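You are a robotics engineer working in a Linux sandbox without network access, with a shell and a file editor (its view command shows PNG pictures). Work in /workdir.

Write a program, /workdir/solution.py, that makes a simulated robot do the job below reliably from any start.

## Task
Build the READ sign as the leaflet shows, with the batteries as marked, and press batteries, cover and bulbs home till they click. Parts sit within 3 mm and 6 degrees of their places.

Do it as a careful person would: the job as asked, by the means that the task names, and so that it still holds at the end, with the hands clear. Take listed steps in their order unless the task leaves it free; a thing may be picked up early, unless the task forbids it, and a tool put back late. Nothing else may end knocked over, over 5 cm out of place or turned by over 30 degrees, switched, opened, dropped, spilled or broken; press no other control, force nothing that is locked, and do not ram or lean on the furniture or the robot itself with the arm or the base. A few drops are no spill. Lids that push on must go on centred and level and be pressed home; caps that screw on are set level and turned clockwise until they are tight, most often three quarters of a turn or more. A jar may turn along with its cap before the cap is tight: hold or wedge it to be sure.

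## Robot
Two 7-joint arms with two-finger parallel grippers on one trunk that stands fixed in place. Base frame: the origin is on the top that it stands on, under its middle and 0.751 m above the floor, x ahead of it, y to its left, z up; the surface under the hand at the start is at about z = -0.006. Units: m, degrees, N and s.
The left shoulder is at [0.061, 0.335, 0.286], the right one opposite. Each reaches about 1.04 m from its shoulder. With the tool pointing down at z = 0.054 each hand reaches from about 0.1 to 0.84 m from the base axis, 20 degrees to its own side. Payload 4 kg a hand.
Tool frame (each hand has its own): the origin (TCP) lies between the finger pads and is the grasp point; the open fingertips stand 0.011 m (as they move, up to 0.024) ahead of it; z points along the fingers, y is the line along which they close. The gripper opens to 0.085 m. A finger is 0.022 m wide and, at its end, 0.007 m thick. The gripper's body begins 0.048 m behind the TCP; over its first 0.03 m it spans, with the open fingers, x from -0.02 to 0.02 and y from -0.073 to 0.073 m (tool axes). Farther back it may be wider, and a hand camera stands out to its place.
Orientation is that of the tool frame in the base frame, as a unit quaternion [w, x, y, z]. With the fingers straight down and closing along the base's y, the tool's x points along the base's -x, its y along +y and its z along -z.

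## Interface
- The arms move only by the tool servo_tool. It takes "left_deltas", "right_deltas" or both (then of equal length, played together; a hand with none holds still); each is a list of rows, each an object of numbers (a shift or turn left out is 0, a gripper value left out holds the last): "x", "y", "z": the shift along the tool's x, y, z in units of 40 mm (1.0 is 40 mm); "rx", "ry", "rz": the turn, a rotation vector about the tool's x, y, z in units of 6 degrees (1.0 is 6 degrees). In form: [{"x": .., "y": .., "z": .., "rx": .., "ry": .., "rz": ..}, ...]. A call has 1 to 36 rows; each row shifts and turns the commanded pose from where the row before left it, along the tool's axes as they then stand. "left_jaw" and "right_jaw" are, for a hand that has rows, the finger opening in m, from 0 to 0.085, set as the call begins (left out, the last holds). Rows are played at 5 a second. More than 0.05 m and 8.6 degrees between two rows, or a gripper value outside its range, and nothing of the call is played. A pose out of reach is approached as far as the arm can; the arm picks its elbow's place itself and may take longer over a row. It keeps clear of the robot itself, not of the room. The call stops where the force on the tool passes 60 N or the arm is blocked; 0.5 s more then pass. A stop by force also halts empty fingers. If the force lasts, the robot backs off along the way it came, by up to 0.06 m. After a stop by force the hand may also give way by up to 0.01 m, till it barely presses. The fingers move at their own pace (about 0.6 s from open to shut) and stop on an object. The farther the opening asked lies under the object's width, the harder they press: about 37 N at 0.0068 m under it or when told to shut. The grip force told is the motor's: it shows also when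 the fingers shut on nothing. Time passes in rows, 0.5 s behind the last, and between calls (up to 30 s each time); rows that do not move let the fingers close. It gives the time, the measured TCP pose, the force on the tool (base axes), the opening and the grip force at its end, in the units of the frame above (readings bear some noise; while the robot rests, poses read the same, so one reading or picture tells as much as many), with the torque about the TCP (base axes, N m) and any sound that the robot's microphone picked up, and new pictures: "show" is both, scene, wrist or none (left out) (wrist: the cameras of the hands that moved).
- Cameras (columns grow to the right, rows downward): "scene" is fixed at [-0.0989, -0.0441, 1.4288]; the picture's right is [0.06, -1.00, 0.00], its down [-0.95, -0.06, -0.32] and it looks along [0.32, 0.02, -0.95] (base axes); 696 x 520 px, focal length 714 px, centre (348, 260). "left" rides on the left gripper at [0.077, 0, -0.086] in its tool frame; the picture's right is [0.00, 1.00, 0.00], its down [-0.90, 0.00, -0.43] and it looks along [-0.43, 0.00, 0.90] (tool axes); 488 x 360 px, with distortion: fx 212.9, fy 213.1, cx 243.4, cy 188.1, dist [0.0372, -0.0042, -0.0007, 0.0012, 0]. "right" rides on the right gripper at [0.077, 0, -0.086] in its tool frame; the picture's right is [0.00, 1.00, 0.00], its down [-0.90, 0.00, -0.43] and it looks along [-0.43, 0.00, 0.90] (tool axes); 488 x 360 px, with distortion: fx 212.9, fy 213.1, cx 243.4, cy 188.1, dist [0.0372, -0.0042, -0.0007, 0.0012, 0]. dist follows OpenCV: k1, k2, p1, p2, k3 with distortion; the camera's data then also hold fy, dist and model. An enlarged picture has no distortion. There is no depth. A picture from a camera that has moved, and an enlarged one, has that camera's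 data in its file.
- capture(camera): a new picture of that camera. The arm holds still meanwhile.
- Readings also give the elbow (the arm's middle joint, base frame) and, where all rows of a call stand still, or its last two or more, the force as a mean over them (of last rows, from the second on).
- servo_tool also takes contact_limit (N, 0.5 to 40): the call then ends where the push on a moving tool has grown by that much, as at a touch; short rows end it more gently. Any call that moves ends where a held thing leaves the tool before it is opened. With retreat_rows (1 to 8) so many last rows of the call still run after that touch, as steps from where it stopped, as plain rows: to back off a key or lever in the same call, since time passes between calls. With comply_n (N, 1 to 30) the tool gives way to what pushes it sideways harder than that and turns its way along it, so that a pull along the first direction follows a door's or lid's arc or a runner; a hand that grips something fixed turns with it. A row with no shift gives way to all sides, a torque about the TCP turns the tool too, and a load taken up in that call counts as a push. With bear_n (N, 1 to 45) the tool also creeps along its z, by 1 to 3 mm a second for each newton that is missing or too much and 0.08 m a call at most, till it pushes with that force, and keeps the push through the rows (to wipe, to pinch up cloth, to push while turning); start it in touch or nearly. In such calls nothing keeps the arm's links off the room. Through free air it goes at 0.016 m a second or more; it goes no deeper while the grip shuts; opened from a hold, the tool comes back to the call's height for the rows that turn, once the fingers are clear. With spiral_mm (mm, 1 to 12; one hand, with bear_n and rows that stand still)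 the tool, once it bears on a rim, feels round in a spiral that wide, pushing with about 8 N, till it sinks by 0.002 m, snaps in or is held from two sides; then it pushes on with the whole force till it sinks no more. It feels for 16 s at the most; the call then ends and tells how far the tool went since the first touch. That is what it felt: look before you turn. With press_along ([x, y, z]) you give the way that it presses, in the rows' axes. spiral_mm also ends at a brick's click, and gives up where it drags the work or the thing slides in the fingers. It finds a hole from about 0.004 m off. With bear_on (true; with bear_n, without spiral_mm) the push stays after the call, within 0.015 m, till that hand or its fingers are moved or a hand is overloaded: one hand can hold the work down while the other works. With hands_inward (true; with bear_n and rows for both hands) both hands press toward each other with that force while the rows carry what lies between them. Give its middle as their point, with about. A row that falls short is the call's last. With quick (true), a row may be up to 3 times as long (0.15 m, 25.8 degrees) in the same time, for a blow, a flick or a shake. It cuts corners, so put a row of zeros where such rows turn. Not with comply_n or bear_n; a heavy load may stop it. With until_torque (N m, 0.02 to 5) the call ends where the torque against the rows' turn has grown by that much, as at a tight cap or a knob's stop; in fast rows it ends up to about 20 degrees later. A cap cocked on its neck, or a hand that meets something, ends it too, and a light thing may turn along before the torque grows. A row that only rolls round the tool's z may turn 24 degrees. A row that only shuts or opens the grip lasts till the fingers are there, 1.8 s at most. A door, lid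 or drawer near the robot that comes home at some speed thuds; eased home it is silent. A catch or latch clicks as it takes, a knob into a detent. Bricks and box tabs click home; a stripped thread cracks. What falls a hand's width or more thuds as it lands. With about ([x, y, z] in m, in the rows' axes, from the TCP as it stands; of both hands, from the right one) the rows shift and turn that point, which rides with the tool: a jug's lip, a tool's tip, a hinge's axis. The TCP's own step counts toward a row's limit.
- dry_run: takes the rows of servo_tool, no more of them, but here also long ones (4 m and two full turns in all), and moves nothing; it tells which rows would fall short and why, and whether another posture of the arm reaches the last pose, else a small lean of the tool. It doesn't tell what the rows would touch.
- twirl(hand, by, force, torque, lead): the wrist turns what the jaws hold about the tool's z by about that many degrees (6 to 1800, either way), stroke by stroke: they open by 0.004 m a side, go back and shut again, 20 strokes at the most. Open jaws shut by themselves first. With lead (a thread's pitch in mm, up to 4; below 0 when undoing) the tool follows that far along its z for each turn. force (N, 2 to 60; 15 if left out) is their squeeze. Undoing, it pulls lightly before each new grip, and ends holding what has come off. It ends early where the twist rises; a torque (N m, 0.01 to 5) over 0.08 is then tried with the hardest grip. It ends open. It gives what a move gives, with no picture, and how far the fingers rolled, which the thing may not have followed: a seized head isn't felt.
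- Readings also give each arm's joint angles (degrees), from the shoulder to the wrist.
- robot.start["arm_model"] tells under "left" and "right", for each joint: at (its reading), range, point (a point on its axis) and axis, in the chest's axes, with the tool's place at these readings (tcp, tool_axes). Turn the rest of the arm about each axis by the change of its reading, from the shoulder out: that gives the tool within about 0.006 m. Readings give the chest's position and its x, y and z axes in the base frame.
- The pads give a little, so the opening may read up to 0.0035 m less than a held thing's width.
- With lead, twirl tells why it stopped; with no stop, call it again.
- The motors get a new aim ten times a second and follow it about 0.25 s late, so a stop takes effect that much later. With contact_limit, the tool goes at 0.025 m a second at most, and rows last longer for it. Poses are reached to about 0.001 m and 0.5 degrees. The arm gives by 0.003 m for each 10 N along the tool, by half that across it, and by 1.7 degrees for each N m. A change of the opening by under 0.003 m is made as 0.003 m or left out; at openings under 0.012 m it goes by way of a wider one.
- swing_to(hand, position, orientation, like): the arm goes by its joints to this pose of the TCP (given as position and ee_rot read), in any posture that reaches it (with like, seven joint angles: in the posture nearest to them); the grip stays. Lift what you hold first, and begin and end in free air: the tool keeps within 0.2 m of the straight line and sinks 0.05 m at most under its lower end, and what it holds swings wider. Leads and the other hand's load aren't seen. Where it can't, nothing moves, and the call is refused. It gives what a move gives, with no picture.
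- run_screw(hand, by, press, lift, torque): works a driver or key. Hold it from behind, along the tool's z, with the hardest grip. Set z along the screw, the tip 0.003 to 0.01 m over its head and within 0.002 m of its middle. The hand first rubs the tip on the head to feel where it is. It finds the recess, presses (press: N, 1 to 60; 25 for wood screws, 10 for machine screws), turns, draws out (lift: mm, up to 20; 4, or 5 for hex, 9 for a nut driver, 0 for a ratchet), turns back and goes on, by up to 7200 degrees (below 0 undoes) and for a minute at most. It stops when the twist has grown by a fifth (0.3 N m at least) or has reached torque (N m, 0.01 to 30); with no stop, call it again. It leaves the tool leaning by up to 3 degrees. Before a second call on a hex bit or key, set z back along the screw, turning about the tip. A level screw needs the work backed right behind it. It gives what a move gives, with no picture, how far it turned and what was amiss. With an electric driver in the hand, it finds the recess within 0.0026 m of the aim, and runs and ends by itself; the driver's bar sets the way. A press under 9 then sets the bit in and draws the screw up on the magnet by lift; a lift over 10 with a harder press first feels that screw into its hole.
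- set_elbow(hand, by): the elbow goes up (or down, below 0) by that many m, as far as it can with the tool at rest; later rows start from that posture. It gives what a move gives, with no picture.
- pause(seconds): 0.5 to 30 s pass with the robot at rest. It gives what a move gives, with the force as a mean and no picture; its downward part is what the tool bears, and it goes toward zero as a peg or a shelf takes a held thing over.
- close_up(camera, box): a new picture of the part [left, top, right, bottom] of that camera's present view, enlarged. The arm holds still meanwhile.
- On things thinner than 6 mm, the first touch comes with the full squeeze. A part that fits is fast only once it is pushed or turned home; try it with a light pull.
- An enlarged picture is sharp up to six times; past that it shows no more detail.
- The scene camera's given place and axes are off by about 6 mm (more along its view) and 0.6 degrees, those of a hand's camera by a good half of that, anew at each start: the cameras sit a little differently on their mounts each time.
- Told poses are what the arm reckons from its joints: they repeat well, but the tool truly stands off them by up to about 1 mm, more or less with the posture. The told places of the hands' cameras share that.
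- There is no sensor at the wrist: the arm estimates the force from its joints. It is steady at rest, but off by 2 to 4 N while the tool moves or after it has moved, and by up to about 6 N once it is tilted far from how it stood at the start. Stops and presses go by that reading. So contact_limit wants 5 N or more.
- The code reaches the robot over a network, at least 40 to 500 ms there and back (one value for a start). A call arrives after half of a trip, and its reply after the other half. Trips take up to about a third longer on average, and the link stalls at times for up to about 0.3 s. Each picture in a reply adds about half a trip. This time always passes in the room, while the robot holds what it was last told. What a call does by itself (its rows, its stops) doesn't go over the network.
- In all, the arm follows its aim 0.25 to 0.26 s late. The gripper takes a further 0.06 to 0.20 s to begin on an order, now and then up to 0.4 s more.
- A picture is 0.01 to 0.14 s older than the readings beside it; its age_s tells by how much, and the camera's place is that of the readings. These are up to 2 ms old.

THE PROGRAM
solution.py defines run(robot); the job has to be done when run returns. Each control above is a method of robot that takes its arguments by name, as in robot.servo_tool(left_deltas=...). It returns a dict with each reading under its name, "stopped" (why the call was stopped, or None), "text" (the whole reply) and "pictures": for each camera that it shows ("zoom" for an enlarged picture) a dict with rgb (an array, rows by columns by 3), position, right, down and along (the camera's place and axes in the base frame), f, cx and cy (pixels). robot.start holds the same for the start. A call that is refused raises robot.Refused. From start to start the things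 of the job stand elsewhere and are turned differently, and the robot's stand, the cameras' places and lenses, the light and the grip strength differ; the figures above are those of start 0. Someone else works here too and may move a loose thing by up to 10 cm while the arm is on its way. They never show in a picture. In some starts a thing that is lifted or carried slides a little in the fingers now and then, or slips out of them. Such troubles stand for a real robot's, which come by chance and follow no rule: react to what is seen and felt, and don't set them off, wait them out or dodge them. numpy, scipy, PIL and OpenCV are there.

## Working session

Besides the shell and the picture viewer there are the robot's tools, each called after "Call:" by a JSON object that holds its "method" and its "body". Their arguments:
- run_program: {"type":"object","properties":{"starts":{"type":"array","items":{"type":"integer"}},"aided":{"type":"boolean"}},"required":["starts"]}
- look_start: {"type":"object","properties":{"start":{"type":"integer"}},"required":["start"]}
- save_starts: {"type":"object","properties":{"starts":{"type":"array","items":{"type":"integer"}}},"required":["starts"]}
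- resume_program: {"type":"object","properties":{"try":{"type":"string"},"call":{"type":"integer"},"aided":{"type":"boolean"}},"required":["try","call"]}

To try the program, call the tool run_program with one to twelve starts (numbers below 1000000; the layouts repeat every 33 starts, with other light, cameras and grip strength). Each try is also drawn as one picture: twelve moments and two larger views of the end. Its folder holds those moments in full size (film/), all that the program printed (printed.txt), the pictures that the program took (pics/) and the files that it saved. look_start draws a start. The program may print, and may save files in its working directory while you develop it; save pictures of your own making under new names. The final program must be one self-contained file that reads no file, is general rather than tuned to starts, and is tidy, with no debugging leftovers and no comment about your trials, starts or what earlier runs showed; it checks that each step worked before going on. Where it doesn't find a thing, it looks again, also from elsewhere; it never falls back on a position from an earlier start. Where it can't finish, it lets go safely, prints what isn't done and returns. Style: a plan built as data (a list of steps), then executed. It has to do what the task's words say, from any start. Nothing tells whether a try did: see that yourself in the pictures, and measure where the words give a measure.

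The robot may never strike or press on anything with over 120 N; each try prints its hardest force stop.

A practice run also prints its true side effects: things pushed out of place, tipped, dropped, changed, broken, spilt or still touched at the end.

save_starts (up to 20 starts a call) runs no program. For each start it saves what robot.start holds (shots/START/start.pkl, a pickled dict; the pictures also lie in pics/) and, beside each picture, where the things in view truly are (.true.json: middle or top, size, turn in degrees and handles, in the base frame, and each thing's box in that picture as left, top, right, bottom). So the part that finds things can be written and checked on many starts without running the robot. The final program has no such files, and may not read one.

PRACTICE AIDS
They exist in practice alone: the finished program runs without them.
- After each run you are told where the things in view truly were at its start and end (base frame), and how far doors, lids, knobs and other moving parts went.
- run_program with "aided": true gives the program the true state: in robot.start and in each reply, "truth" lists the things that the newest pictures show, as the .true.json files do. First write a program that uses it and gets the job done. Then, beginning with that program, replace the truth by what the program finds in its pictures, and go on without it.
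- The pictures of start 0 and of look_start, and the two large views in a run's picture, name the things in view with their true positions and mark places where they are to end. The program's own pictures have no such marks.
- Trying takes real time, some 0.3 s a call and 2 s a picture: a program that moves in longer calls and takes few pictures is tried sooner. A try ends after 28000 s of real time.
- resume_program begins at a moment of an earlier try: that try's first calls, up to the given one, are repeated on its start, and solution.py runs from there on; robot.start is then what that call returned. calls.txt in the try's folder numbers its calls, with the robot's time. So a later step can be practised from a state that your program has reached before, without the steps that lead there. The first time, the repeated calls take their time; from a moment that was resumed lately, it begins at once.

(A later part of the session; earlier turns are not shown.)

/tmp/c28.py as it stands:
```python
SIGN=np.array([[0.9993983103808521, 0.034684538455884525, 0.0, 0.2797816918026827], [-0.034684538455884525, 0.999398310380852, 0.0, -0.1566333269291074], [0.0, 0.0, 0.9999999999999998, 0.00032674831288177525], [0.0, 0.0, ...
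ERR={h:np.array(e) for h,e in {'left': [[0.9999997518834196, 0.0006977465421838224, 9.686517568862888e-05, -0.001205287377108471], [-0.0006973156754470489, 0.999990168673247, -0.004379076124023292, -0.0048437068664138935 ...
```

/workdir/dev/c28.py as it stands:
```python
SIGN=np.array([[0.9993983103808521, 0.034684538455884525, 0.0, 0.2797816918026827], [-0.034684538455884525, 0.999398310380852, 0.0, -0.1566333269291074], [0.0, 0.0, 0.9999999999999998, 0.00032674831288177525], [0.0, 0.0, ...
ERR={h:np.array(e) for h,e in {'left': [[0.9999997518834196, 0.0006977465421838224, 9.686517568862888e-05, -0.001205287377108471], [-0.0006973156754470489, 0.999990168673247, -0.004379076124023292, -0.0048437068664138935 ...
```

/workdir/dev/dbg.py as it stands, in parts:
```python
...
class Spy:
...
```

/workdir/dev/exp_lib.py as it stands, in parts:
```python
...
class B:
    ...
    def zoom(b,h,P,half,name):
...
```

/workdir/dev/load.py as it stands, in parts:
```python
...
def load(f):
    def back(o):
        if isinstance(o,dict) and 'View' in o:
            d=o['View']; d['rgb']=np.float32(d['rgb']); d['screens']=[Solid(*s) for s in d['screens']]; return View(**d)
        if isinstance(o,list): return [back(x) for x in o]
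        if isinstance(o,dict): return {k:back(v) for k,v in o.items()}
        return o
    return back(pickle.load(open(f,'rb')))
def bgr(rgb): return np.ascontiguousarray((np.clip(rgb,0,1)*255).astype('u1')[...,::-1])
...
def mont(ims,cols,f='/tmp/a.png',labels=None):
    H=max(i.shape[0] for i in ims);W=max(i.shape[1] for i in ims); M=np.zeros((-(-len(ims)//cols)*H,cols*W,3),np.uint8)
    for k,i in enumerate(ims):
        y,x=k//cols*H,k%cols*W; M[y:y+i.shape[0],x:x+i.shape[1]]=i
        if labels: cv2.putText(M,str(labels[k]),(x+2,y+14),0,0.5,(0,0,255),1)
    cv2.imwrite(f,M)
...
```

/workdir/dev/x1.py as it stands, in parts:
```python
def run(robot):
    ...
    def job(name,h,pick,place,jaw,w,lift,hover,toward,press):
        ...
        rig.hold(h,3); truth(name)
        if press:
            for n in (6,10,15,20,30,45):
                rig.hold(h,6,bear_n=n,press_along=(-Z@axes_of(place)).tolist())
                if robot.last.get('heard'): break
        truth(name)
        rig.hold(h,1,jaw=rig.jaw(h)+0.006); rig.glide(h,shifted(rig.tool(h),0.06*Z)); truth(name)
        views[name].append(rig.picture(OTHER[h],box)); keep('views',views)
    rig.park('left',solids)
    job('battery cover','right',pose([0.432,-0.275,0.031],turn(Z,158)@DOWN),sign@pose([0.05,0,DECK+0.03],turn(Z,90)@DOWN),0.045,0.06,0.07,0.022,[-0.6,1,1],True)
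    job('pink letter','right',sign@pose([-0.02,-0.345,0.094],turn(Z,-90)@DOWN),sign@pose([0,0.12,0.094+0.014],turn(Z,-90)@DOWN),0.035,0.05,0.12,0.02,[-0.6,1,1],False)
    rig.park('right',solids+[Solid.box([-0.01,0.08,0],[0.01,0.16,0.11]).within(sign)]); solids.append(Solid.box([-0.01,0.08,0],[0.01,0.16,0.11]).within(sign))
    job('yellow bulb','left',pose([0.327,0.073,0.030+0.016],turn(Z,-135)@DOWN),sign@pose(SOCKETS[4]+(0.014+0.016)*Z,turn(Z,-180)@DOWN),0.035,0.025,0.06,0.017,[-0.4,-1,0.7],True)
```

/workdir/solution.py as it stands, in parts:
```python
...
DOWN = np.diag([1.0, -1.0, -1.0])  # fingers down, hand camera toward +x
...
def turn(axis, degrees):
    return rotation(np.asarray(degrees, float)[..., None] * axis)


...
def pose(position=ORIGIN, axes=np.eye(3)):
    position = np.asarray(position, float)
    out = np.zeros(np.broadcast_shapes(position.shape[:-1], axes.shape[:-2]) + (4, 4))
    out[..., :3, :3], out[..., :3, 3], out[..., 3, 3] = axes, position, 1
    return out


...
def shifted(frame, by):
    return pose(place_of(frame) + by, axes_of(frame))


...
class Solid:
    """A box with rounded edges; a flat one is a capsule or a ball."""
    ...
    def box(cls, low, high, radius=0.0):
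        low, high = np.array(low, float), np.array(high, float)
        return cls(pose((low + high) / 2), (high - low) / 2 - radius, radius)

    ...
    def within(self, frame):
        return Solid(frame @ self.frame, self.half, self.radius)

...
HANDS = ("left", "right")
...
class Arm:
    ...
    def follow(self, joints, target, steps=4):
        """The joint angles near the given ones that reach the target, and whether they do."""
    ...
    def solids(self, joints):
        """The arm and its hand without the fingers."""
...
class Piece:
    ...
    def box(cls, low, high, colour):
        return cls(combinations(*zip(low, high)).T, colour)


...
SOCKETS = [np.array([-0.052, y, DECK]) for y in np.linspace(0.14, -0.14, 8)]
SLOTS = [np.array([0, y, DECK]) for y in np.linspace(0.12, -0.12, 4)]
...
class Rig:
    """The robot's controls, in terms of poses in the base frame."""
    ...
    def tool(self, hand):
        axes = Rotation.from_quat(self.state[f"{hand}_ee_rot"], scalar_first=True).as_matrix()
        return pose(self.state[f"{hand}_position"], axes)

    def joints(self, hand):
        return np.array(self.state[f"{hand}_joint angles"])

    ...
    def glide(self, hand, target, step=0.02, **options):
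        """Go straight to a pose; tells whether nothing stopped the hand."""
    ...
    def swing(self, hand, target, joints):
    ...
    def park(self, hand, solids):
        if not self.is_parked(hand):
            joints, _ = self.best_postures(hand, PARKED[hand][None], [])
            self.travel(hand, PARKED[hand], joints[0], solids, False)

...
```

Call:
{"method": "run_program", "body": {"starts": [28], "aided": true}}

```text
start 28: the program ran to its end; ended at 156 s after 79 calls; force stops 0; side effects: none; picture: runs/009_start28/film.png
truly, at the start (base frame, m): teal letter middle [0.356, -0.405, 0.048], turned -92.0 degrees; yellow letter middle [0.353, -0.505, 0.048], turned -92.0 degrees; purple letter middle [0.251, -0.401, 0.048], turned -92.0 degrees; pink letter middle [0.248, -0.501, 0.048], turned -92.0 degrees; rechargeable battery middle [0.423, 0.037, 0.008], turned 32.0 degrees; rechargeable battery middle [0.387, -0.107, 0.007], turned 87.0 degrees; battery cover middle [0.432, -0.275, 0.011], turned 158.0 degrees; pink bulb middle [0.448, 0.087, 0.01], turned 134.0 degrees; pink bulb middle [0.372, 0.2, 0.01], turned -173.0 degrees; yellow bulb middle [0.392, 0.257, 0.01], turned -63.0 degrees; yellow bulb middle [0.327, 0.073, 0.023], turned -92.0 degrees; teal bulb middle [0.411, 0.094, 0.01], turned 47.0 degrees; teal bulb middle [0.44, 0.161, 0.01], turned 166.0 degrees; purple bulb middle [0.177, 0.244, 0.003], turned 175.0 degrees; purple bulb middle [0.141, 0.155, 0.003], turned 60.0 degrees; wing nut middle [0.546, -0.206, 0.135], turned -92.0 degrees
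truly, at the end (base frame, m): teal letter middle [0.356, -0.405, 0.048], turned -92.0 degrees; yellow letter middle [0.353, -0.505, 0.048], turned -92.0 degrees; purple letter middle [0.251, -0.401, 0.048], turned -92.0 degrees; rechargeable battery middle [0.424, 0.037, 0.008], turned 32.0 degrees; rechargeable battery middle [0.387, -0.107, 0.008], turned 87.0 degrees; battery cover middle [0.33, -0.159, 0.039], turned 88.0 degrees; pink bulb middle [0.448, 0.087, 0.011], turned 133.0 degrees; pink bulb middle [0.372, 0.2, 0.011], turned -174.0 degrees; yellow bulb middle [0.392, 0.257, 0.011], turned -64.0 degrees; yellow bulb middle [0.227, -0.176, 0.036], turned -138.0 degrees; teal bulb middle [0.411, 0.094, 0.011], turned 45.0 degrees; teal bulb middle [0.44, 0.161, 0.011], turned 165.0 degrees; purple bulb middle [0.177, 0.244, 0.003], turned 175.0 degrees; purple bulb middle [0.141, 0.155, 0.003], turned 60.0 degrees; sign base middle [0.28, -0.157, 0.02], turned -92.0 degrees; letter sign board middle [0.335, -0.159, 0.003], turned -92.0 degrees
```

```bash
cd /workdir && cut -c1-170 runs/009_start28/log.txt; python3 - <<'E'
exec(open('dev/load.py').read())
V=load('runs/009_start28/views.pkl')
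mont([bgr(v.rgb) for k in V for v in V[k]],3)
E
```

```text
   #1 swing l t5 [270.  560.2 299.7] [-37   1  10 106   0  71  78]   
battery cover
   #2 servo r t6 [ 411.3 -354.7  275.3] F[0.2, 0.1, 0.0] w45.4 {'right_jaw': 0.045}  
cost [0.06]
   #3 swing r t20 [ 356.1 -275.3  121.3] [  8  16  -2 128   0  34 147]   
   #4 swing r t22 [ 432.3 -274.9   80.7] [  7  29   0 117   0  33 149]   
   #5 servo r t24 [ 431.5 -274.8   30.1] F[-1.4, -0.4, -0.8] w45.4 {'contact_limit': 8}  
   #6 servo r t26 [ 432.  -275.1   30.8] F[-1.1, -0.4, -0.4] w28.4 {'right_jaw': 0.0}  
   #7 servo r t28 [ 431.8 -275.3  101.6] F[-0.7, 0.1, -1.3] w28.4   
cost [0.]
   #8 swing r t33 [ 329.8 -158.8  128.6] [ 31  17   0 124   0  37  54]   
   #9 servo r t35 [ 329.5 -158.5   80.6] F[-0.1, -0.6, -0.1] w28.4   
   #10 swing l t38 [280.1 383.1 341.6] [ 12 -13 -23 124  35  80 107]   
   #11 swing l t42 [199.3 -76.5 243.2] [ 53  14 -49 134  90  48 120]   
   #12 swing l t43 [200.1 -76.4 193.7] [ 59  24 -46 139 102  56 104]   
TRUTH battery cover [50.24  0.38 57.67] 88.0 0
   #16 servo r t46 [ 329.4 -158.6   61.7] F[-0.1, -1.4, 0.8] w28.4 {'contact_limit': 6} stopped in row 11 (right hand): the force on the tool changed by as much as was as
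   #17 servo r t47 [ 329.4 -158.6   61.7] F[-0.1, -1.3, 0.8] w28.4   
TRUTH battery cover [50.24  0.38 39.67] 88.0 0
   #19 servo r t49 [ 329.5 -158.6   61.6] F[-0.8, -2.0, 5.7] w28.4 {'bear_n': 6}  
   #20 servo r t51 [ 329.6 -158.6   61.5] F[-1.7, -2.6, 11.1] w28.4 {'bear_n': 10}  
   #21 servo r t52 [ 329.6 -158.6   61.5] F[-2.2, -3.0, 13.6] w28.4 {'bear_n': 15}  
   #22 servo r t54 [ 329.7 -158.5   61.3] F[-3.4, -3.8, 21.3] w28.4 {'bear_n': 20}  
   #23 servo r t56 [ 329.3 -158.9   60.5] F[-6.2, -4.6, 29.7] w28.4 {'bear_n': 30}  {'heard': 'snap'}
TRUTH battery cover [50.27 -0.62 38.67] 88.0 0
   #25 servo r t58 [ 329.2 -158.9   60.5] F[-0.1, -0.1, 0.3] w34.6 {'right_jaw': 0.0344}  
   #26 servo r t59 [ 330.  -158.5  109.1] F[-2.0, -0.3, 0.8] w34.6   
TRUTH battery cover [50.27 -0.62 38.67] 88.0 0
pink letter
   #29 servo r t60 [ 329.9 -158.5  108.6] F[-1.8, -0.1, 0.9] w34.6 {'right_jaw': 0.035}  
cost [0.]
   #30 swing r t64 [ 346.  -355.6  178.9] [ -3   7   2 125   0  47   3]   
   #31 swing r t67 [ 248.1 -500.8  144.4] [-42   8   0 134   0  37 -49]   
   #32 servo r t70 [ 248.  -500.6   93.7] F[-0.7, -0.5, 0.4] w34.6 {'contact_limit': 8}  
   #33 servo r t71 [ 247.9 -500.6   93.7] F[-0.7, -0.7, 0.1] w18.0 {'right_jaw': 0.0}  
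   #34 servo r t72 [ 247.2 -500.8  170. ] F[0.3, 0.2, 0.0] w0.0  stopped in row 4 (right hand): the held thing left the tool; the commanded pose is now the measured one {
cost [0.]
   #35 swing l t76 [406.6 382.7 289.4] [  5   7 -21 117  45  69 101]   
   #36 swing l t79 [269.8 560.3 300.6] [-35   1  12 106   0  72  78]   
   #37 swing r t85 [283.5 -36.5 228.6] [  51   13   -1  106    0   59 -144]   
   #38 servo r t87 [284.3 -36.6 128.3] F[0.0, -0.6, 0.9] w0.0   
   #39 swing l t90 [280.4 320.8 325.8] [  9  -5 -29 116  26  84 125]   
   #40 swing l t94 [141.2  17.6 304.1] [ 51  -9 -52 127  41  51 170]   
   #41 swing l t96 [141.4  17.9 194.3] [ 63  19 -61 140  72  63 146]   
TRUTH pink letter [ -19.64 -350.26   51.67] -91.0 10
   #45 servo r t99 [283.7 -36.4 106. ] F[0.2, -1.0, 0.2] w0.0 {'contact_limit': 6}  
   #46 servo r t100 [283.8 -36.3 106.2] F[0.2, -1.0, 0.3] w0.0   
TRUTH pink letter [ -19.64 -350.26   51.67] -91.0 10
TRUTH pink letter [ -19.64 -350.26   51.67] -91.0 10
   #49 servo r t101 [283.8 -36.3 106.2] F[0.3, -1.0, 0.1] w6.1 {'right_jaw': 0.006}  
   #50 servo r t102 [283.4 -36.5 166.5] F[-1.1, -0.6, -0.1] w6.1   
TRUTH pink letter [ -19.64 -350.26   51.67] -91.0 10
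   #53 swing r t114 [ 269.6 -559.7  300. ] [-42   1   6 106   0  72  77]   
yellow bulb
   #54 servo l t116 [141.4  17.8 194. ] F[2.0, 3.0, 0.8] w35.6 {'left_jaw': 0.035}  
cost [0.]
   #55 swing l t120 [327.   72.8  95.5] [ 44  26   1 117  -1  35  92]   
   #56 servo l t123 [327.1  73.1  45.4] F[-0.2, 0.4, 0.5] w35.6 {'contact_limit': 8}  
   #57 servo l t124 [327.1  73.1  45.6] F[-0.4, 0.5, 1.3] w22.3 {'left_jaw': 0.0}  
   #58 servo l t125 [327.6  73.1 106.3] F[0.9, 0.0, -0.8] w22.3   
cost [0.]
   #59 swing l t127 [279.5 -55.9 212.8] [59 23 -1 95  0 61 97]   
   #60 swing l t129 [ 226.9 -174.7  117.9] [ 69  40  -3  84   2  55 108]   
   #61 servo l t130 [ 227.1 -174.8   75.4] F[0.4, -0.4, 0.5] w22.3   
   #62 swing r t138 [ 230.4 -316.4  205.8] [-54  13   4 138 -31  70 -69]   
TRUTH yellow bulb [ 97.8  417.28  10.67] -64.0 76
TRUTH yellow bulb [-52.11 -20.19  51.67] -139.0 0
   #66 servo l t141 [ 227.2 -175.1   58.6] F[0.3, 1.8, 3.6] w22.3 {'contact_limit': 6}  
   #67 servo l t142 [ 227.2 -175.1   58.6] F[0.2, 1.7, 3.6] w22.3   
TRUTH yellow bulb [ 97.8  417.28  10.67] -64.0 76
TRUTH yellow bulb [-52.11 -20.19  35.67] -139.0 0
   #69 servo l t144 [ 227.2 -175.3   58.6] F[0.1, 2.5, 5.4] w22.3 {'bear_n': 6}  
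   #70 servo l t146 [ 227.3 -175.4   58.6] F[-0.1, 2.8, 10.2] w22.3 {'bear_n': 10}  
   #71 servo l t148 [ 227.3 -175.5   58.6] F[-0.4, 3.9, 13.8] w22.3 {'bear_n': 15}  
   #72 servo l t149 [ 227.3 -175.6   58.5] F[-1.0, 5.8, 19.1] w22.3 {'bear_n': 20}  
   #73 servo l t151 [ 227.1 -175.5   58.5] F[-2.2, 10.1, 30.1] w22.3 {'bear_n': 30}  
   #74 servo l t153 [ 227.9 -175.6   53.7] F[-3.9, 15.1, 41.3] w22.3 {'bear_n': 45}  
TRUTH yellow bulb [ 97.8  417.28  10.67] -64.0 76
TRUTH yellow bulb [-52.08 -21.19  34.67] -138.0 0
   #76 servo l t155 [ 227.7 -175.5   53.4] F[0.6, 0.2, 0.2] w28.8 {'left_jaw': 0.0283}  
   #77 servo l t156 [ 227.1 -175.2   90. ] F[0.8, 0.2, -0.6] w28.8   
TRUTH yellow bulb [ 97.8  417.28  10.67] -64.0 76
TRUTH yellow bulb [-52.08 -21.19  35.67] -138.0 0
```

View /tmp/a.png

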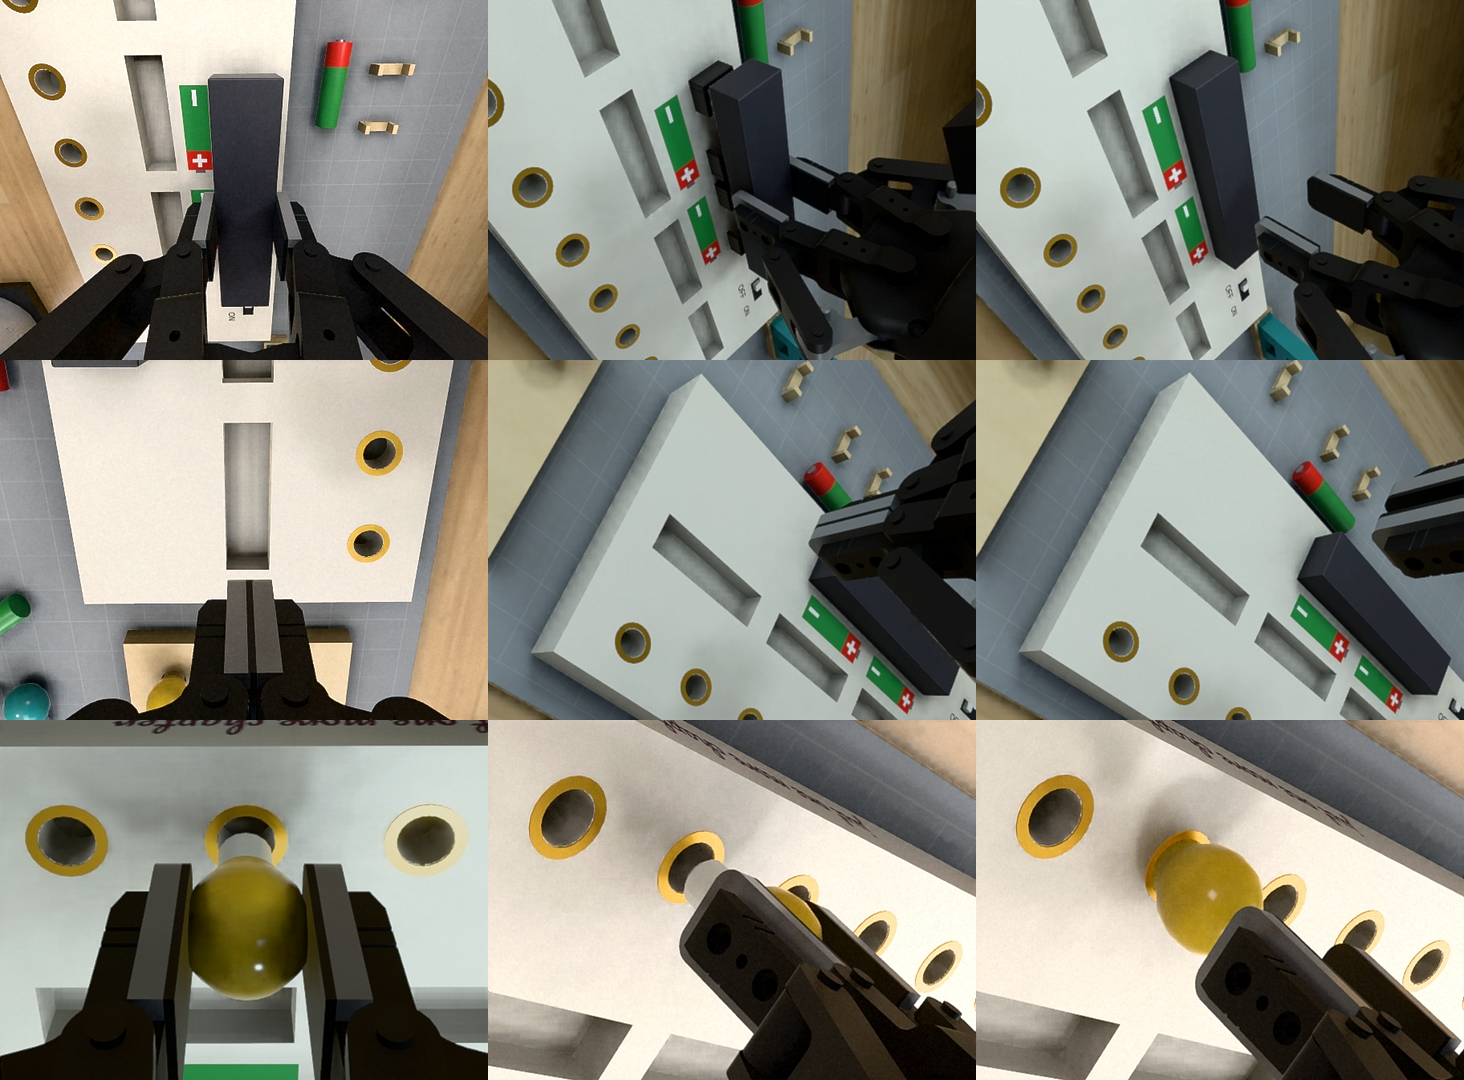

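```bash
cd /workdir && grep '#34' runs/009_start28/log.txt; python3 - <<'E'
s=open('dev/x1.py').read()
s=s[:s.index("    rig.park('left',solids)")]+'''    rig.park('right',solids)
    job('yellow bulb','left',pose([0.327,0.073,0.030+0.016],turn(Z,-135)@DOWN),sign@pose(SOCKETS[2]+(0.014+0.016)*Z,turn(Z,-180)@DOWN),0.035,0.025,0.06,0.017,[-0.4,-1,0.7],True)
    solids.append(Solid.box([-0.065,0.04,0],[-0.04,0.08,0.055]).within(sign))
    rig.park('left',solids)
    for nm,p,k in (('pink',[-0.02,-0.345],0),('yellow',[0.085,-0.345],1),('teal',[0.085,-0.245],2),('purple',[-0.02,-0.245],3)):
        job(nm+' letter','right',sign@pose([*p,0.094],turn(Z,-90)@DOWN),sign@pose([0,SLOTS[k][1],0.094+0.012],turn(Z,-90)@DOWN),0.035,0.06,0.12,0.02,[-0.6,1,1],False)
        solids.append(Solid.box([-0.01,SLOTS[k][1]-0.04,0],[0.01,SLOTS[k][1]+0.04,0.11]).within(sign))
'''
open('dev/x1.py','w').write(s)
E
cat src/*.py dev/dbg.py dev/c28.py dev/x1.py > solution.py
```

```text
   #34 servo r t72 [ 247.2 -500.8  170. ] F[0.3, 0.2, 0.0] w0.0  stopped in row 4 (right hand): the held thing left the tool; the commanded pose is now the measured one {'stopped in row 4 (right hand)': 'the held thing left the tool; the commanded pose is now the measured one'}
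```

Call:
{"method": "run_program", "body": {"starts": [28], "aided": true}}

```text
start 28: the program crashed; ended at 190 s after 101 calls; force stops 1, the hardest at 86 N; side effects: sign d is still touched; picture: runs/010_start28/film.png
truly, at the start (base frame, m): teal letter middle [0.356, -0.405, 0.048], turned -92.0 degrees; yellow letter middle [0.353, -0.505, 0.048], turned -92.0 degrees; purple letter middle [0.251, -0.401, 0.048], turned -92.0 degrees; pink letter middle [0.248, -0.501, 0.048], turned -92.0 degrees; rechargeable battery middle [0.423, 0.037, 0.008], turned 32.0 degrees; rechargeable battery middle [0.387, -0.107, 0.007], turned 87.0 degrees; battery cover middle [0.432, -0.275, 0.011], turned 158.0 degrees; pink bulb middle [0.448, 0.087, 0.01], turned 134.0 degrees; pink bulb middle [0.372, 0.2, 0.01], turned -173.0 degrees; yellow bulb middle [0.392, 0.257, 0.01], turned -63.0 degrees; yellow bulb middle [0.327, 0.073, 0.023], turned -92.0 degrees; teal bulb middle [0.411, 0.094, 0.01], turned 47.0 degrees; teal bulb middle [0.44, 0.161, 0.01], turned 166.0 degrees; purple bulb middle [0.177, 0.244, 0.003], turned 175.0 degrees; purple bulb middle [0.141, 0.155, 0.003], turned 60.0 degrees; wing nut middle [0.546, -0.206, 0.135], turned -92.0 degrees
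truly, at the end (base frame, m): teal letter middle [0.292, -0.195, 0.076], turned -92.0 degrees; yellow letter middle [0.269, -0.185, 0.053], turned 88.0 degrees; purple letter middle [0.251, -0.4, 0.168], turned -92.0 degrees; pink letter middle [0.279, -0.093, 0.076], turned -82.0 degrees; rechargeable battery middle [0.423, 0.037, 0.008], turned 32.0 degrees; rechargeable battery middle [0.387, -0.107, 0.008], turned 87.0 degrees; battery cover middle [0.432, -0.275, 0.011], turned 158.0 degrees; pink bulb middle [0.447, 0.087, 0.01], turned 134.0 degrees; pink bulb middle [0.371, 0.2, 0.01], turned -173.0 degrees; yellow bulb middle [0.392, 0.257, 0.01], turned -63.0 degrees; yellow bulb middle [0.224, -0.094, 0.036], turned -140.0 degrees; teal bulb middle [0.411, 0.094, 0.01], turned 47.0 degrees; teal bulb middle [0.44, 0.161, 0.01], turned 166.0 degrees; purple bulb middle [0.177, 0.244, 0.003], turned 175.0 degrees; purple bulb middle [0.141, 0.155, 0.003], turned 60.0 degrees; purple t-shirt middle [0.311, 0.406, 0.037], its own corners (two of the hem, then the upper outer ends) [[0.316, 0.312, -0.004], [0.293, 0.417, -0.005], [0.437, 0.321, 0.005], [0.249, 0.34, -0.006]], the middle of its top edge [0.347, 0.515, -0.003], 12% lying open
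Traceback (most recent call last):
  File "solution.py", line 889, in run
    job(nm+' letter','right',sign@pose([*p,0.094],turn(Z,-90)@DOWN),sign@pose([0,SLOTS[k][1],0.094+0.012],turn(Z,-90)@DOWN),0.035,0.06,0.12,0.02,[-0.6,1,1],False)
    ~~~^^^^^^^^^^^^^^^^^^^^^^^^^^^^^^^^^^^^^^^^^^^^^^^^^^^^^^^^^^^^^^^^^^^^^^^^^^^^^^^^^^^^^^^^^^^^^^^^^^^^^^^^^^^^^^^^^^^^^^^^^^^^^^^^^^^^^^^^^^^^^^^^^^^^^^^^^^^
  File "solution.py", line 869, in job
    go(h,shifted(place,lift*Z)); rig.glide(h,shifted(place,hover*Z),0.01)
    ~~^^^^^^^^^^^^^^^^^^^^^^^^^
  File "solution.py", line 861, in go
    q,c=rig.best_postures(h,T[None],solids); log('cost',c); rig.travel(h,T,q[0],solids)
                                                            ~~~~~~~~~~^^^^^^^^^^^^^^^^^
  File "solution.py", line 652, in travel
    return self.travel(hand, target, joints, solids, False)
           ~~~~~~~~~~~^^^^^^^^^^^^^^^^^^^^^^^^^^^^^^^^^^^^^
  File "solution.py", line 650, in travel
    raise Setback(f"no clear way for the {hand} arm")
<run_path>.Setback: no clear way for the right arm
```

```bash
cd /workdir && grep -v swing runs/010_start28/log.txt | cut -c1-190 ; python3 - <<'E'
exec(open('dev/load.py').read())
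V=load('runs/010_start28/views.pkl')
mont([bgr(v.rgb) for k in list(V)[1:] for v in V[k]],3)
E
```

```text
yellow bulb
   #2 servo l t12 [374.7 -31.  350.6] F[0.1, 0.1, 0.2] w34.9 {'left_jaw': 0.035}  
cost [0.]
   #4 servo l t18 [326.9  73.2  45.9] F[0.7, 0.7, 0.7] w34.9 {'contact_limit': 8}  
   #5 servo l t19 [326.8  73.3  45.8] F[0.7, 0.8, 0.9] w22.3 {'left_jaw': 0.0}  
   #6 servo l t20 [326.7  73.  106.2] F[0.5, 0.5, 0.4] w22.3   
cost [0.]
   #8 servo l t24 [230.  -95.1  75. ] F[0.7, 0.7, 0.5] w22.3   
TRUTH yellow bulb [ 97.8  417.28   9.67] -63.0 75
TRUTH yellow bulb [-51.85  58.87  51.67] -138.0 0
   #13 servo l t34 [230.1 -94.8  60. ] F[0.2, -0.2, 2.0] w22.3 {'contact_limit': 6} stopped in row 10 (left hand): the force on the tool changed by as much as was asked; the commanded pose n
   #14 servo l t36 [230.1 -94.8  60. ] F[0.2, -0.1, 1.9] w22.3   
TRUTH yellow bulb [ 97.8  417.28   9.67] -63.0 75
TRUTH yellow bulb [-51.89  59.87  36.67] -138.0 0
   #16 servo l t38 [230.  -95.1  59.9] F[-0.3, 0.8, 6.0] w22.3 {'bear_n': 6}  
   #17 servo l t39 [230.  -95.2  59.9] F[-0.7, 1.8, 10.0] w22.3 {'bear_n': 10}  
   #18 servo l t41 [230.  -95.5  59.9] F[-1.1, 3.2, 14.3] w22.3 {'bear_n': 15}  
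   #19 servo l t43 [229.7 -95.   58.8] F[-1.6, 4.9, 20.1] w22.3 {'bear_n': 20}  {'heard': 'snap'}
TRUTH yellow bulb [ 97.8  417.28   9.67] -63.0 75
TRUTH yellow bulb [-51.89  59.87  35.67] -138.0 0
   #21 servo l t44 [229.7 -94.9  58.6] F[0.3, -0.1, 0.9] w28.1 {'left_jaw': 0.0283}  
   #22 servo l t45 [230.4 -94.6 110.6] F[0.4, 0.0, -0.6] w28.1   
TRUTH yellow bulb [ 97.8  417.28   9.67] -63.0 75
TRUTH yellow bulb [-51.89  59.87  35.67] -138.0 0
pink letter
   #27 servo r t53 [ 267.3 -223.   212.8] F[-0.9, -0.9, 2.3] w34.9 {'right_jaw': 0.035}  
cost [0.]
   #29 servo r t59 [ 247.9 -500.3   94.4] F[-1.3, 0.5, 0.6] w34.9 {'contact_limit': 8}  
   #30 servo r t60 [ 247.9 -500.3   94.5] F[-1.2, 0.3, 0.9] w18.0 {'right_jaw': 0.0}  
   #31 servo r t62 [ 247.4 -500.3  214.7] F[-0.6, -0.5, -0.3] w18.0   
cost [0.]
   #33 servo r t70 [284.  -36.6 126.3] F[-0.8, 0.2, -0.3] w18.0   
TRUTH pink letter [   4.21 -403.46  252.67] 30.0 0
   #41 servo r t114 [282.7 -89.6 126.3] F[-0.4, 0.9, 0.3] w18.0 {'contact_limit': 6} stopped in row 33 (right hand): the force on the tool changed by as much as was asked; the commanded pose
   #42 servo r t115 [282.8 -89.7 126.3] F[-0.4, 0.1, 3.1] w18.0   
TRUTH pink letter [ 0.94 65.71 75.67] -79.0 1
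TRUTH pink letter [ 0.94 65.71 75.67] -79.0 1
   #45 servo r t117 [282.9 -89.8 125.3] F[-0.7, 0.4, 0.4] w24.1 {'right_jaw': 0.024}  
   #46 servo r t118 [282.5 -90.3 185. ] F[-2.0, 0.4, -1.6] w24.1   
TRUTH pink letter [ 1.97 64.74 75.67] -79.0 0
yellow letter
   #49 servo r t119 [282.6 -90.2 184.6] F[-1.7, 0.7, -1.6] w34.9 {'right_jaw': 0.035}  
cost [0.]
   #51 servo r t126 [ 352.7 -504.7   93.8] F[0.2, -0.5, -0.1] w34.9 {'contact_limit': 8}  
   #52 servo r t127 [ 352.7 -504.6   93.7] F[0.5, -0.6, -0.3] w17.6 {'right_jaw': 0.0}  
   #53 servo r t129 [ 352.6 -504.4  214.7] F[-0.2, -1.4, -0.4] w17.6   
cost [0.]
   #55 servo r t135 [ 285.7 -116.1  206.7] F[0.5, -0.9, -0.3] w17.6  stopped in row 6 (right hand): the force on the tool passed its limit at 86 N (the readings are from after the stop); the
TRUTH yellow letter [  4.81  40.82 168.67] -92.0 3
   #60 servo r t138 [ 286.  -115.8  205.6] F[0.0, -0.1, -0.8] w17.6 {'contact_limit': 6} stopped in row 2 (right hand): the force on the tool changed by as much as was asked; the commanded p
   #61 servo r t140 [ 286.  -115.8  205.6] F[-0.1, 0.0, -1.0] w17.6   {'stops so far': '1, the hardest at 86 N'}
TRUTH yellow letter [  4.81  40.82 168.67] -92.0 3
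TRUTH yellow letter [  4.81  40.82 168.67] -92.0 3
   #64 servo r t141 [ 285.7 -116.   205.6] F[-0.3, 0.3, -1.1] w24.1 {'right_jaw': 0.0236}  {'stops so far': '1, the hardest at 86 N'}
   #65 servo r t142 [ 285.2 -116.1  266. ] F[0.9, -1.4, -0.7] w24.1   {'stops so far': '1, the hardest at 86 N'}
TRUTH yellow letter [-46.39 -41.    37.67] 28.0 90
teal letter
   #68 servo r t143 [ 285.1 -116.2  265.7] F[0.8, -1.5, -0.7] w35.3 {'right_jaw': 0.035}  {'stops so far': '1, the hardest at 86 N'}
cost [0.]
   #70 servo r t150 [ 356.1 -404.4   94.1] F[0.3, 0.3, 0.4] w35.3 {'contact_limit': 8}  {'stops so far': '1, the hardest at 86 N'}
   #71 servo r t151 [ 356.1 -404.4   94.2] F[0.2, 0.3, 0.4] w18.0 {'right_jaw': 0.0}  {'stops so far': '1, the hardest at 86 N'}
   #72 servo r t153 [ 356.  -404.3  215.2] F[0.3, -0.5, -1.2] w18.0   {'stops so far': '1, the hardest at 86 N'}
cost [0.]
   #74 servo r t158 [ 285.6 -194.2  132.6] F[7.9, 0.5, 8.9] w18.0   {'stops so far': '1, the hardest at 86 N'}
TRUTH teal letter [  9.54 -38.06  85.67] -91.0 3
   #79 servo r t166 [ 286.1 -193.9  125.9] F[-0.5, -0.8, -0.3] w18.0 {'contact_limit': 6} stopped in row 5 (right hand): the force on the tool changed by as much as was asked; the commanded 
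   #80 servo r t167 [ 286.1 -194.   126.2] F[-0.8, -0.9, -0.3] w18.0   {'stops so far': '1, the hardest at 86 N'}
TRUTH teal letter [ 10.51 -37.02  79.67] -92.0 3
TRUTH teal letter [ 10.51 -37.02  79.67] -92.0 3
   #83 servo r t168 [ 286.1 -194.   126.2] F[-0.8, -0.9, 0.0] w24.1 {'right_jaw': 0.024}  {'stops so far': '1, the hardest at 86 N'}
   #84 servo r t169 [ 285.5 -194.3  187.4] F[0.1, -0.8, 0.1] w24.1   {'stops so far': '1, the hardest at 86 N'}
TRUTH teal letter [ 13.54 -37.92  75.67] -92.0 0
purple letter
   #87 servo r t171 [ 285.7 -194.2  187. ] F[0.0, -0.7, -0.1] w34.9 {'right_jaw': 0.035}  {'stops so far': '1, the hardest at 86 N'}
cost [0.53]
   #89 servo r t178 [ 251.3 -401.5   94.4] F[0.7, -0.3, 0.2] w34.9 {'contact_limit': 8}  {'stops so far': '1, the hardest at 86 N'}
   #90 servo r t180 [ 251.3 -401.5   94.4] F[0.9, -0.3, 0.0] w18.0 {'right_jaw': 0.0}  {'stops so far': '1, the hardest at 86 N'}
   #91 servo r t181 [ 250.8 -400.7  214.7] F[0.0, -0.6, -1.5] w18.0   {'stops so far': '1, the hardest at 86 N'}
cost [0.]
```

View /tmp/a.png

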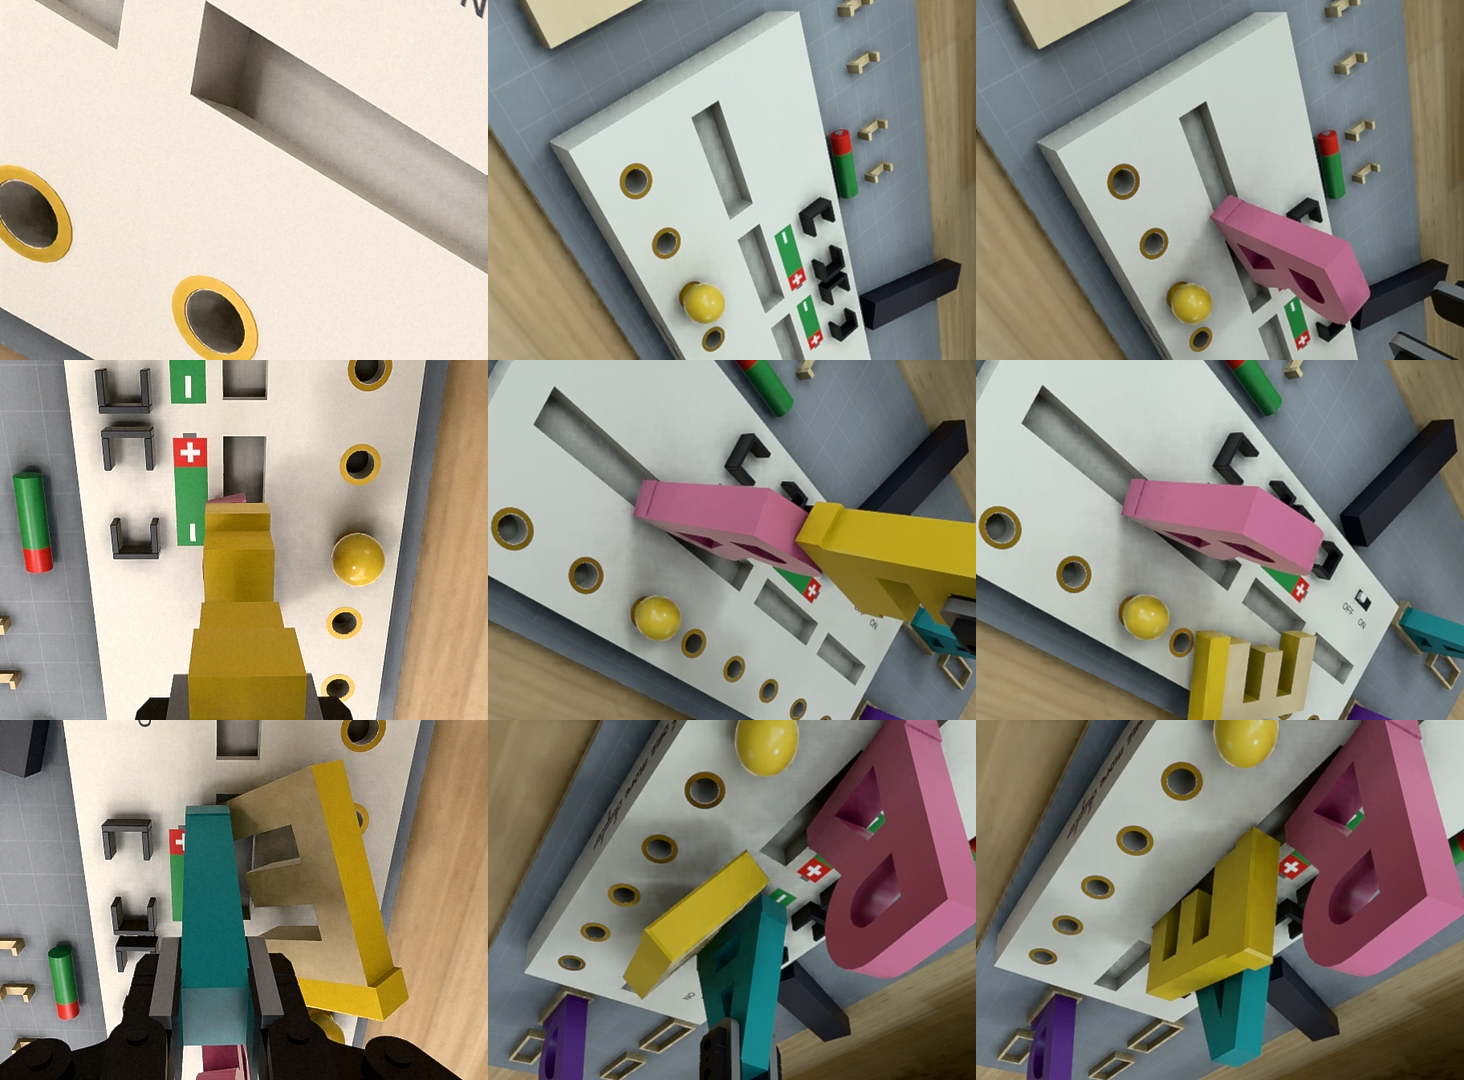

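```bash
cd /workdir && df -h . | tail -1 && grep swing runs/010_start28/log.txt | tail -8 | cut -c1-100; python3 - <<'E'
import json,glob
from PIL import Image
for f in sorted(glob.glob('runs/010_start28/pics/*zoom.json'))[:3]:
    print(json.load(open(f)), Image.open(f[:-4]+'png').size)
import pickle
s=pickle.load(open('shots/28/start.pkl','rb')); print(s['arm_model']['left']['range']); print({k:v for k,v in s['pictures']['left'].items() if k!='rgb'})
exec(open('dev/load.py').read())
mont([cv2.resize(cv2.imread(f'shots/{k}/pics/000_scene.png'),None,fx=.5,fy=.5,interpolation=cv2.INTER_AREA) for k in range(0,32,2)],4,labels=list(range(0,32,2)))
E
```

```text
/dev/vda        252G  1.7G   80G   3% /
   REFUSED swing_to right it found no way there; nothing moved
   REFUSED swing_to right it found no way there; nothing moved
   #92 swing l t185 [474.8 367.2 324.3] [ 26   1   8 114  42  54  78]   {'stops so far': '1, the har
   #93 swing l t189 [269.6 560.1 300.1] [-28   1  19 106   0  72  78]   {'stops so far': '1, the har
   REFUSED swing_to right it found no way there; nothing moved
   REFUSED swing_to right it found no way there; nothing moved
   REFUSED swing_to right it found no way there; nothing moved
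   REFUSED swing_to right it found no way there; nothing moved
{'position': [0.1537, -0.0925, 0.1622], 'right': [0.0344, 0.9994, -0.0003], 'down': [0.9026, -0.031, 0.4292], 'along': [0.429, -0.015, -0.9032], 'f': 698.9, 'cx': 238.7, 'cy': 45.2, 'age_s': 0.079} (488, 360)
{'position': [0.2302, -0.3311, 0.229], 'right': [-0.8305, 0.3411, 0.4404], 'down': [0.5317, 0.2491, 0.8095], 'along': [0.1663, 0.9064, -0.3882], 'f': 1121.3, 'cx': 240.5, 'cy': 552.2, 'age_s': 0.064} (488, 360)
{'position': [0.2303, -0.3312, 0.229], 'right': [-0.8307, 0.3411, 0.4401], 'down': [0.5314, 0.2493, 0.8096], 'along': [0.1663, 0.9064, -0.3883], 'f': 1121.3, 'cx': 237.9, 'cy': 551.7, 'age_s': 0.094} (488, 360)
[[-175.0, 175.0], [-126.0, 126.0], [-175.0, 175.0], [2.0, 145.0], [-175.0, 175.0], [-117.0, 117.0], [-175.0, 175.0]]
{'position': array([ 0.2981, -0.0312,  0.437 ]), 'right': array([-9.e-04,  1.e+00, -1.e-04]), 'down': array([9.020e-01, 8.000e-04, 4.317e-01]), 'along': array([ 4.317e-01,  3.000e-04, -9.020e-01]), 'f': 212.9, 'cx': 243.4, 'cy': 188.1, 'fy': 213.1, 'dist': array([ 0.0372, -0.0042, -0.0007,  0.0012,  0.    ]), 'model': 'radial', 'age_s': 0.084}
```

View /tmp/a.png

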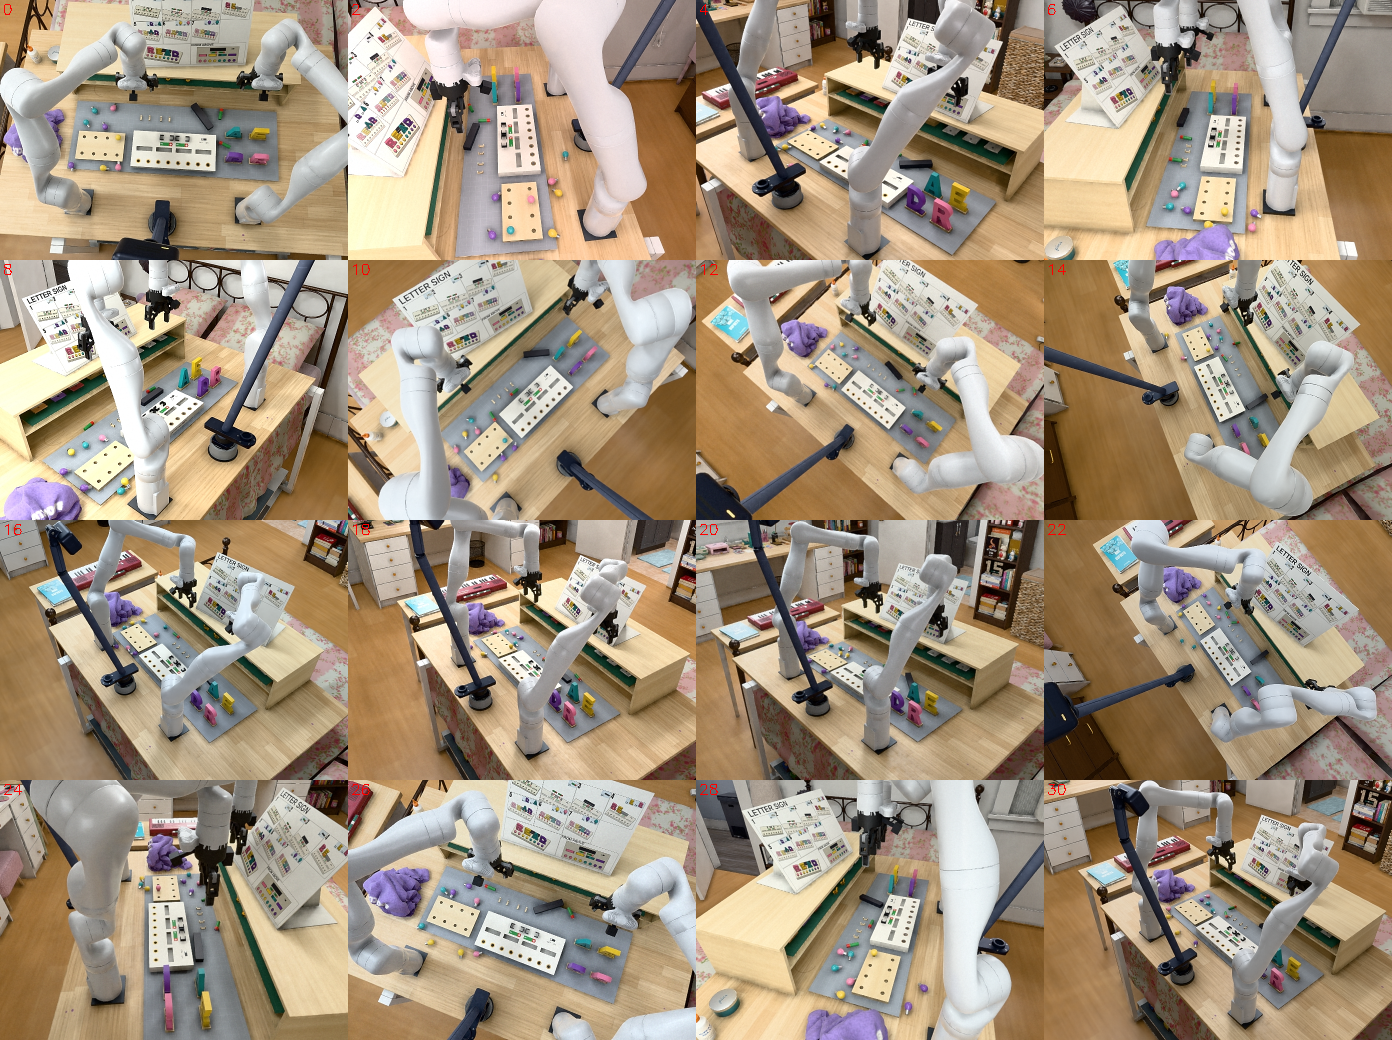

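```bash
cd /workdir && grep '#88' runs/010_start28/log.txt | cut -c1-100; tail -22 runs/010_start28/calls.txt | cut -c1-260; python3 - <<'E'
import pickle
s=pickle.load(open('shots/28/start.pkl','rb'))
import numpy as np
def plain(o):
    if isinstance(o,dict): return {k:plain(v) for k,v in o.items() if k!='rgb'}
    return o.tolist() if isinstance(o,np.ndarray) else o
open('dev/s28.py','w').write('S28=%r\nfor _p in S28["pictures"].values(): _p["rgb"]=np.zeros((360,488,3))\n'%plain({k:v for k,v in s.items() if k not in('text','truth')}))
E
cat > dev/x2.py <<'E'
def run(robot):
    robot=Spy(robot); now=robot.start; robot.start=S28; rig=Rig(robot); rig.state=now; rig.aim={h:rig.tool(h) for h in HANDS}
    print(rig.joints('right')); print(now['text'][-900:])
    T=rig.tool('right')
    for d in ([0,0,0.03],[0.05,0,0.0],[0.1,0,0.03]):
        q,ok=rig.arms['right'].follow(rig.joints('right'),shifted(T,d))
        try: rig.swing('right',shifted(T,d),q); print('ok',d,q); break
        except robot.Refused as e: print(d,q,e)
    else:
        rig.glide('right',shifted(T,[0.03,0,0])); print(rig.joints('right'))
        rig.swing('right',shifted(T,d),q); print('ok after servo')
E
cat src/*.py dev/dbg.py dev/c28.py dev/s28.py dev/x2.py > solution.py
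```

```text
   #88 swing r t176 [ 250.8 -400.6  144.3] [-88  13 -76 139  20  38 -95]   {'stops so far': '1, the 
72 152.7 s servo_tool
73 155.7 s swing_to
74 158.3 s servo_tool
75 164.0 s swing_to
76 164.0 s close_up
77 164.1 s close_up
78 164.2 s capture
79 165.8 s servo_tool
80 167.0 s servo_tool
81 167.0 s capture
82 167.1 s capture
83 168.1 s servo_tool
84 169.4 s servo_tool
85 169.5 s capture
86 169.6 s close_up
87 170.6 s servo_tool
88 175.9 s swing_to
89 178.4 s servo_tool
90 179.6 s servo_tool
91 181.3 s servo_tool
92 185.3 s swing_to
93 189.4 s swing_to
```

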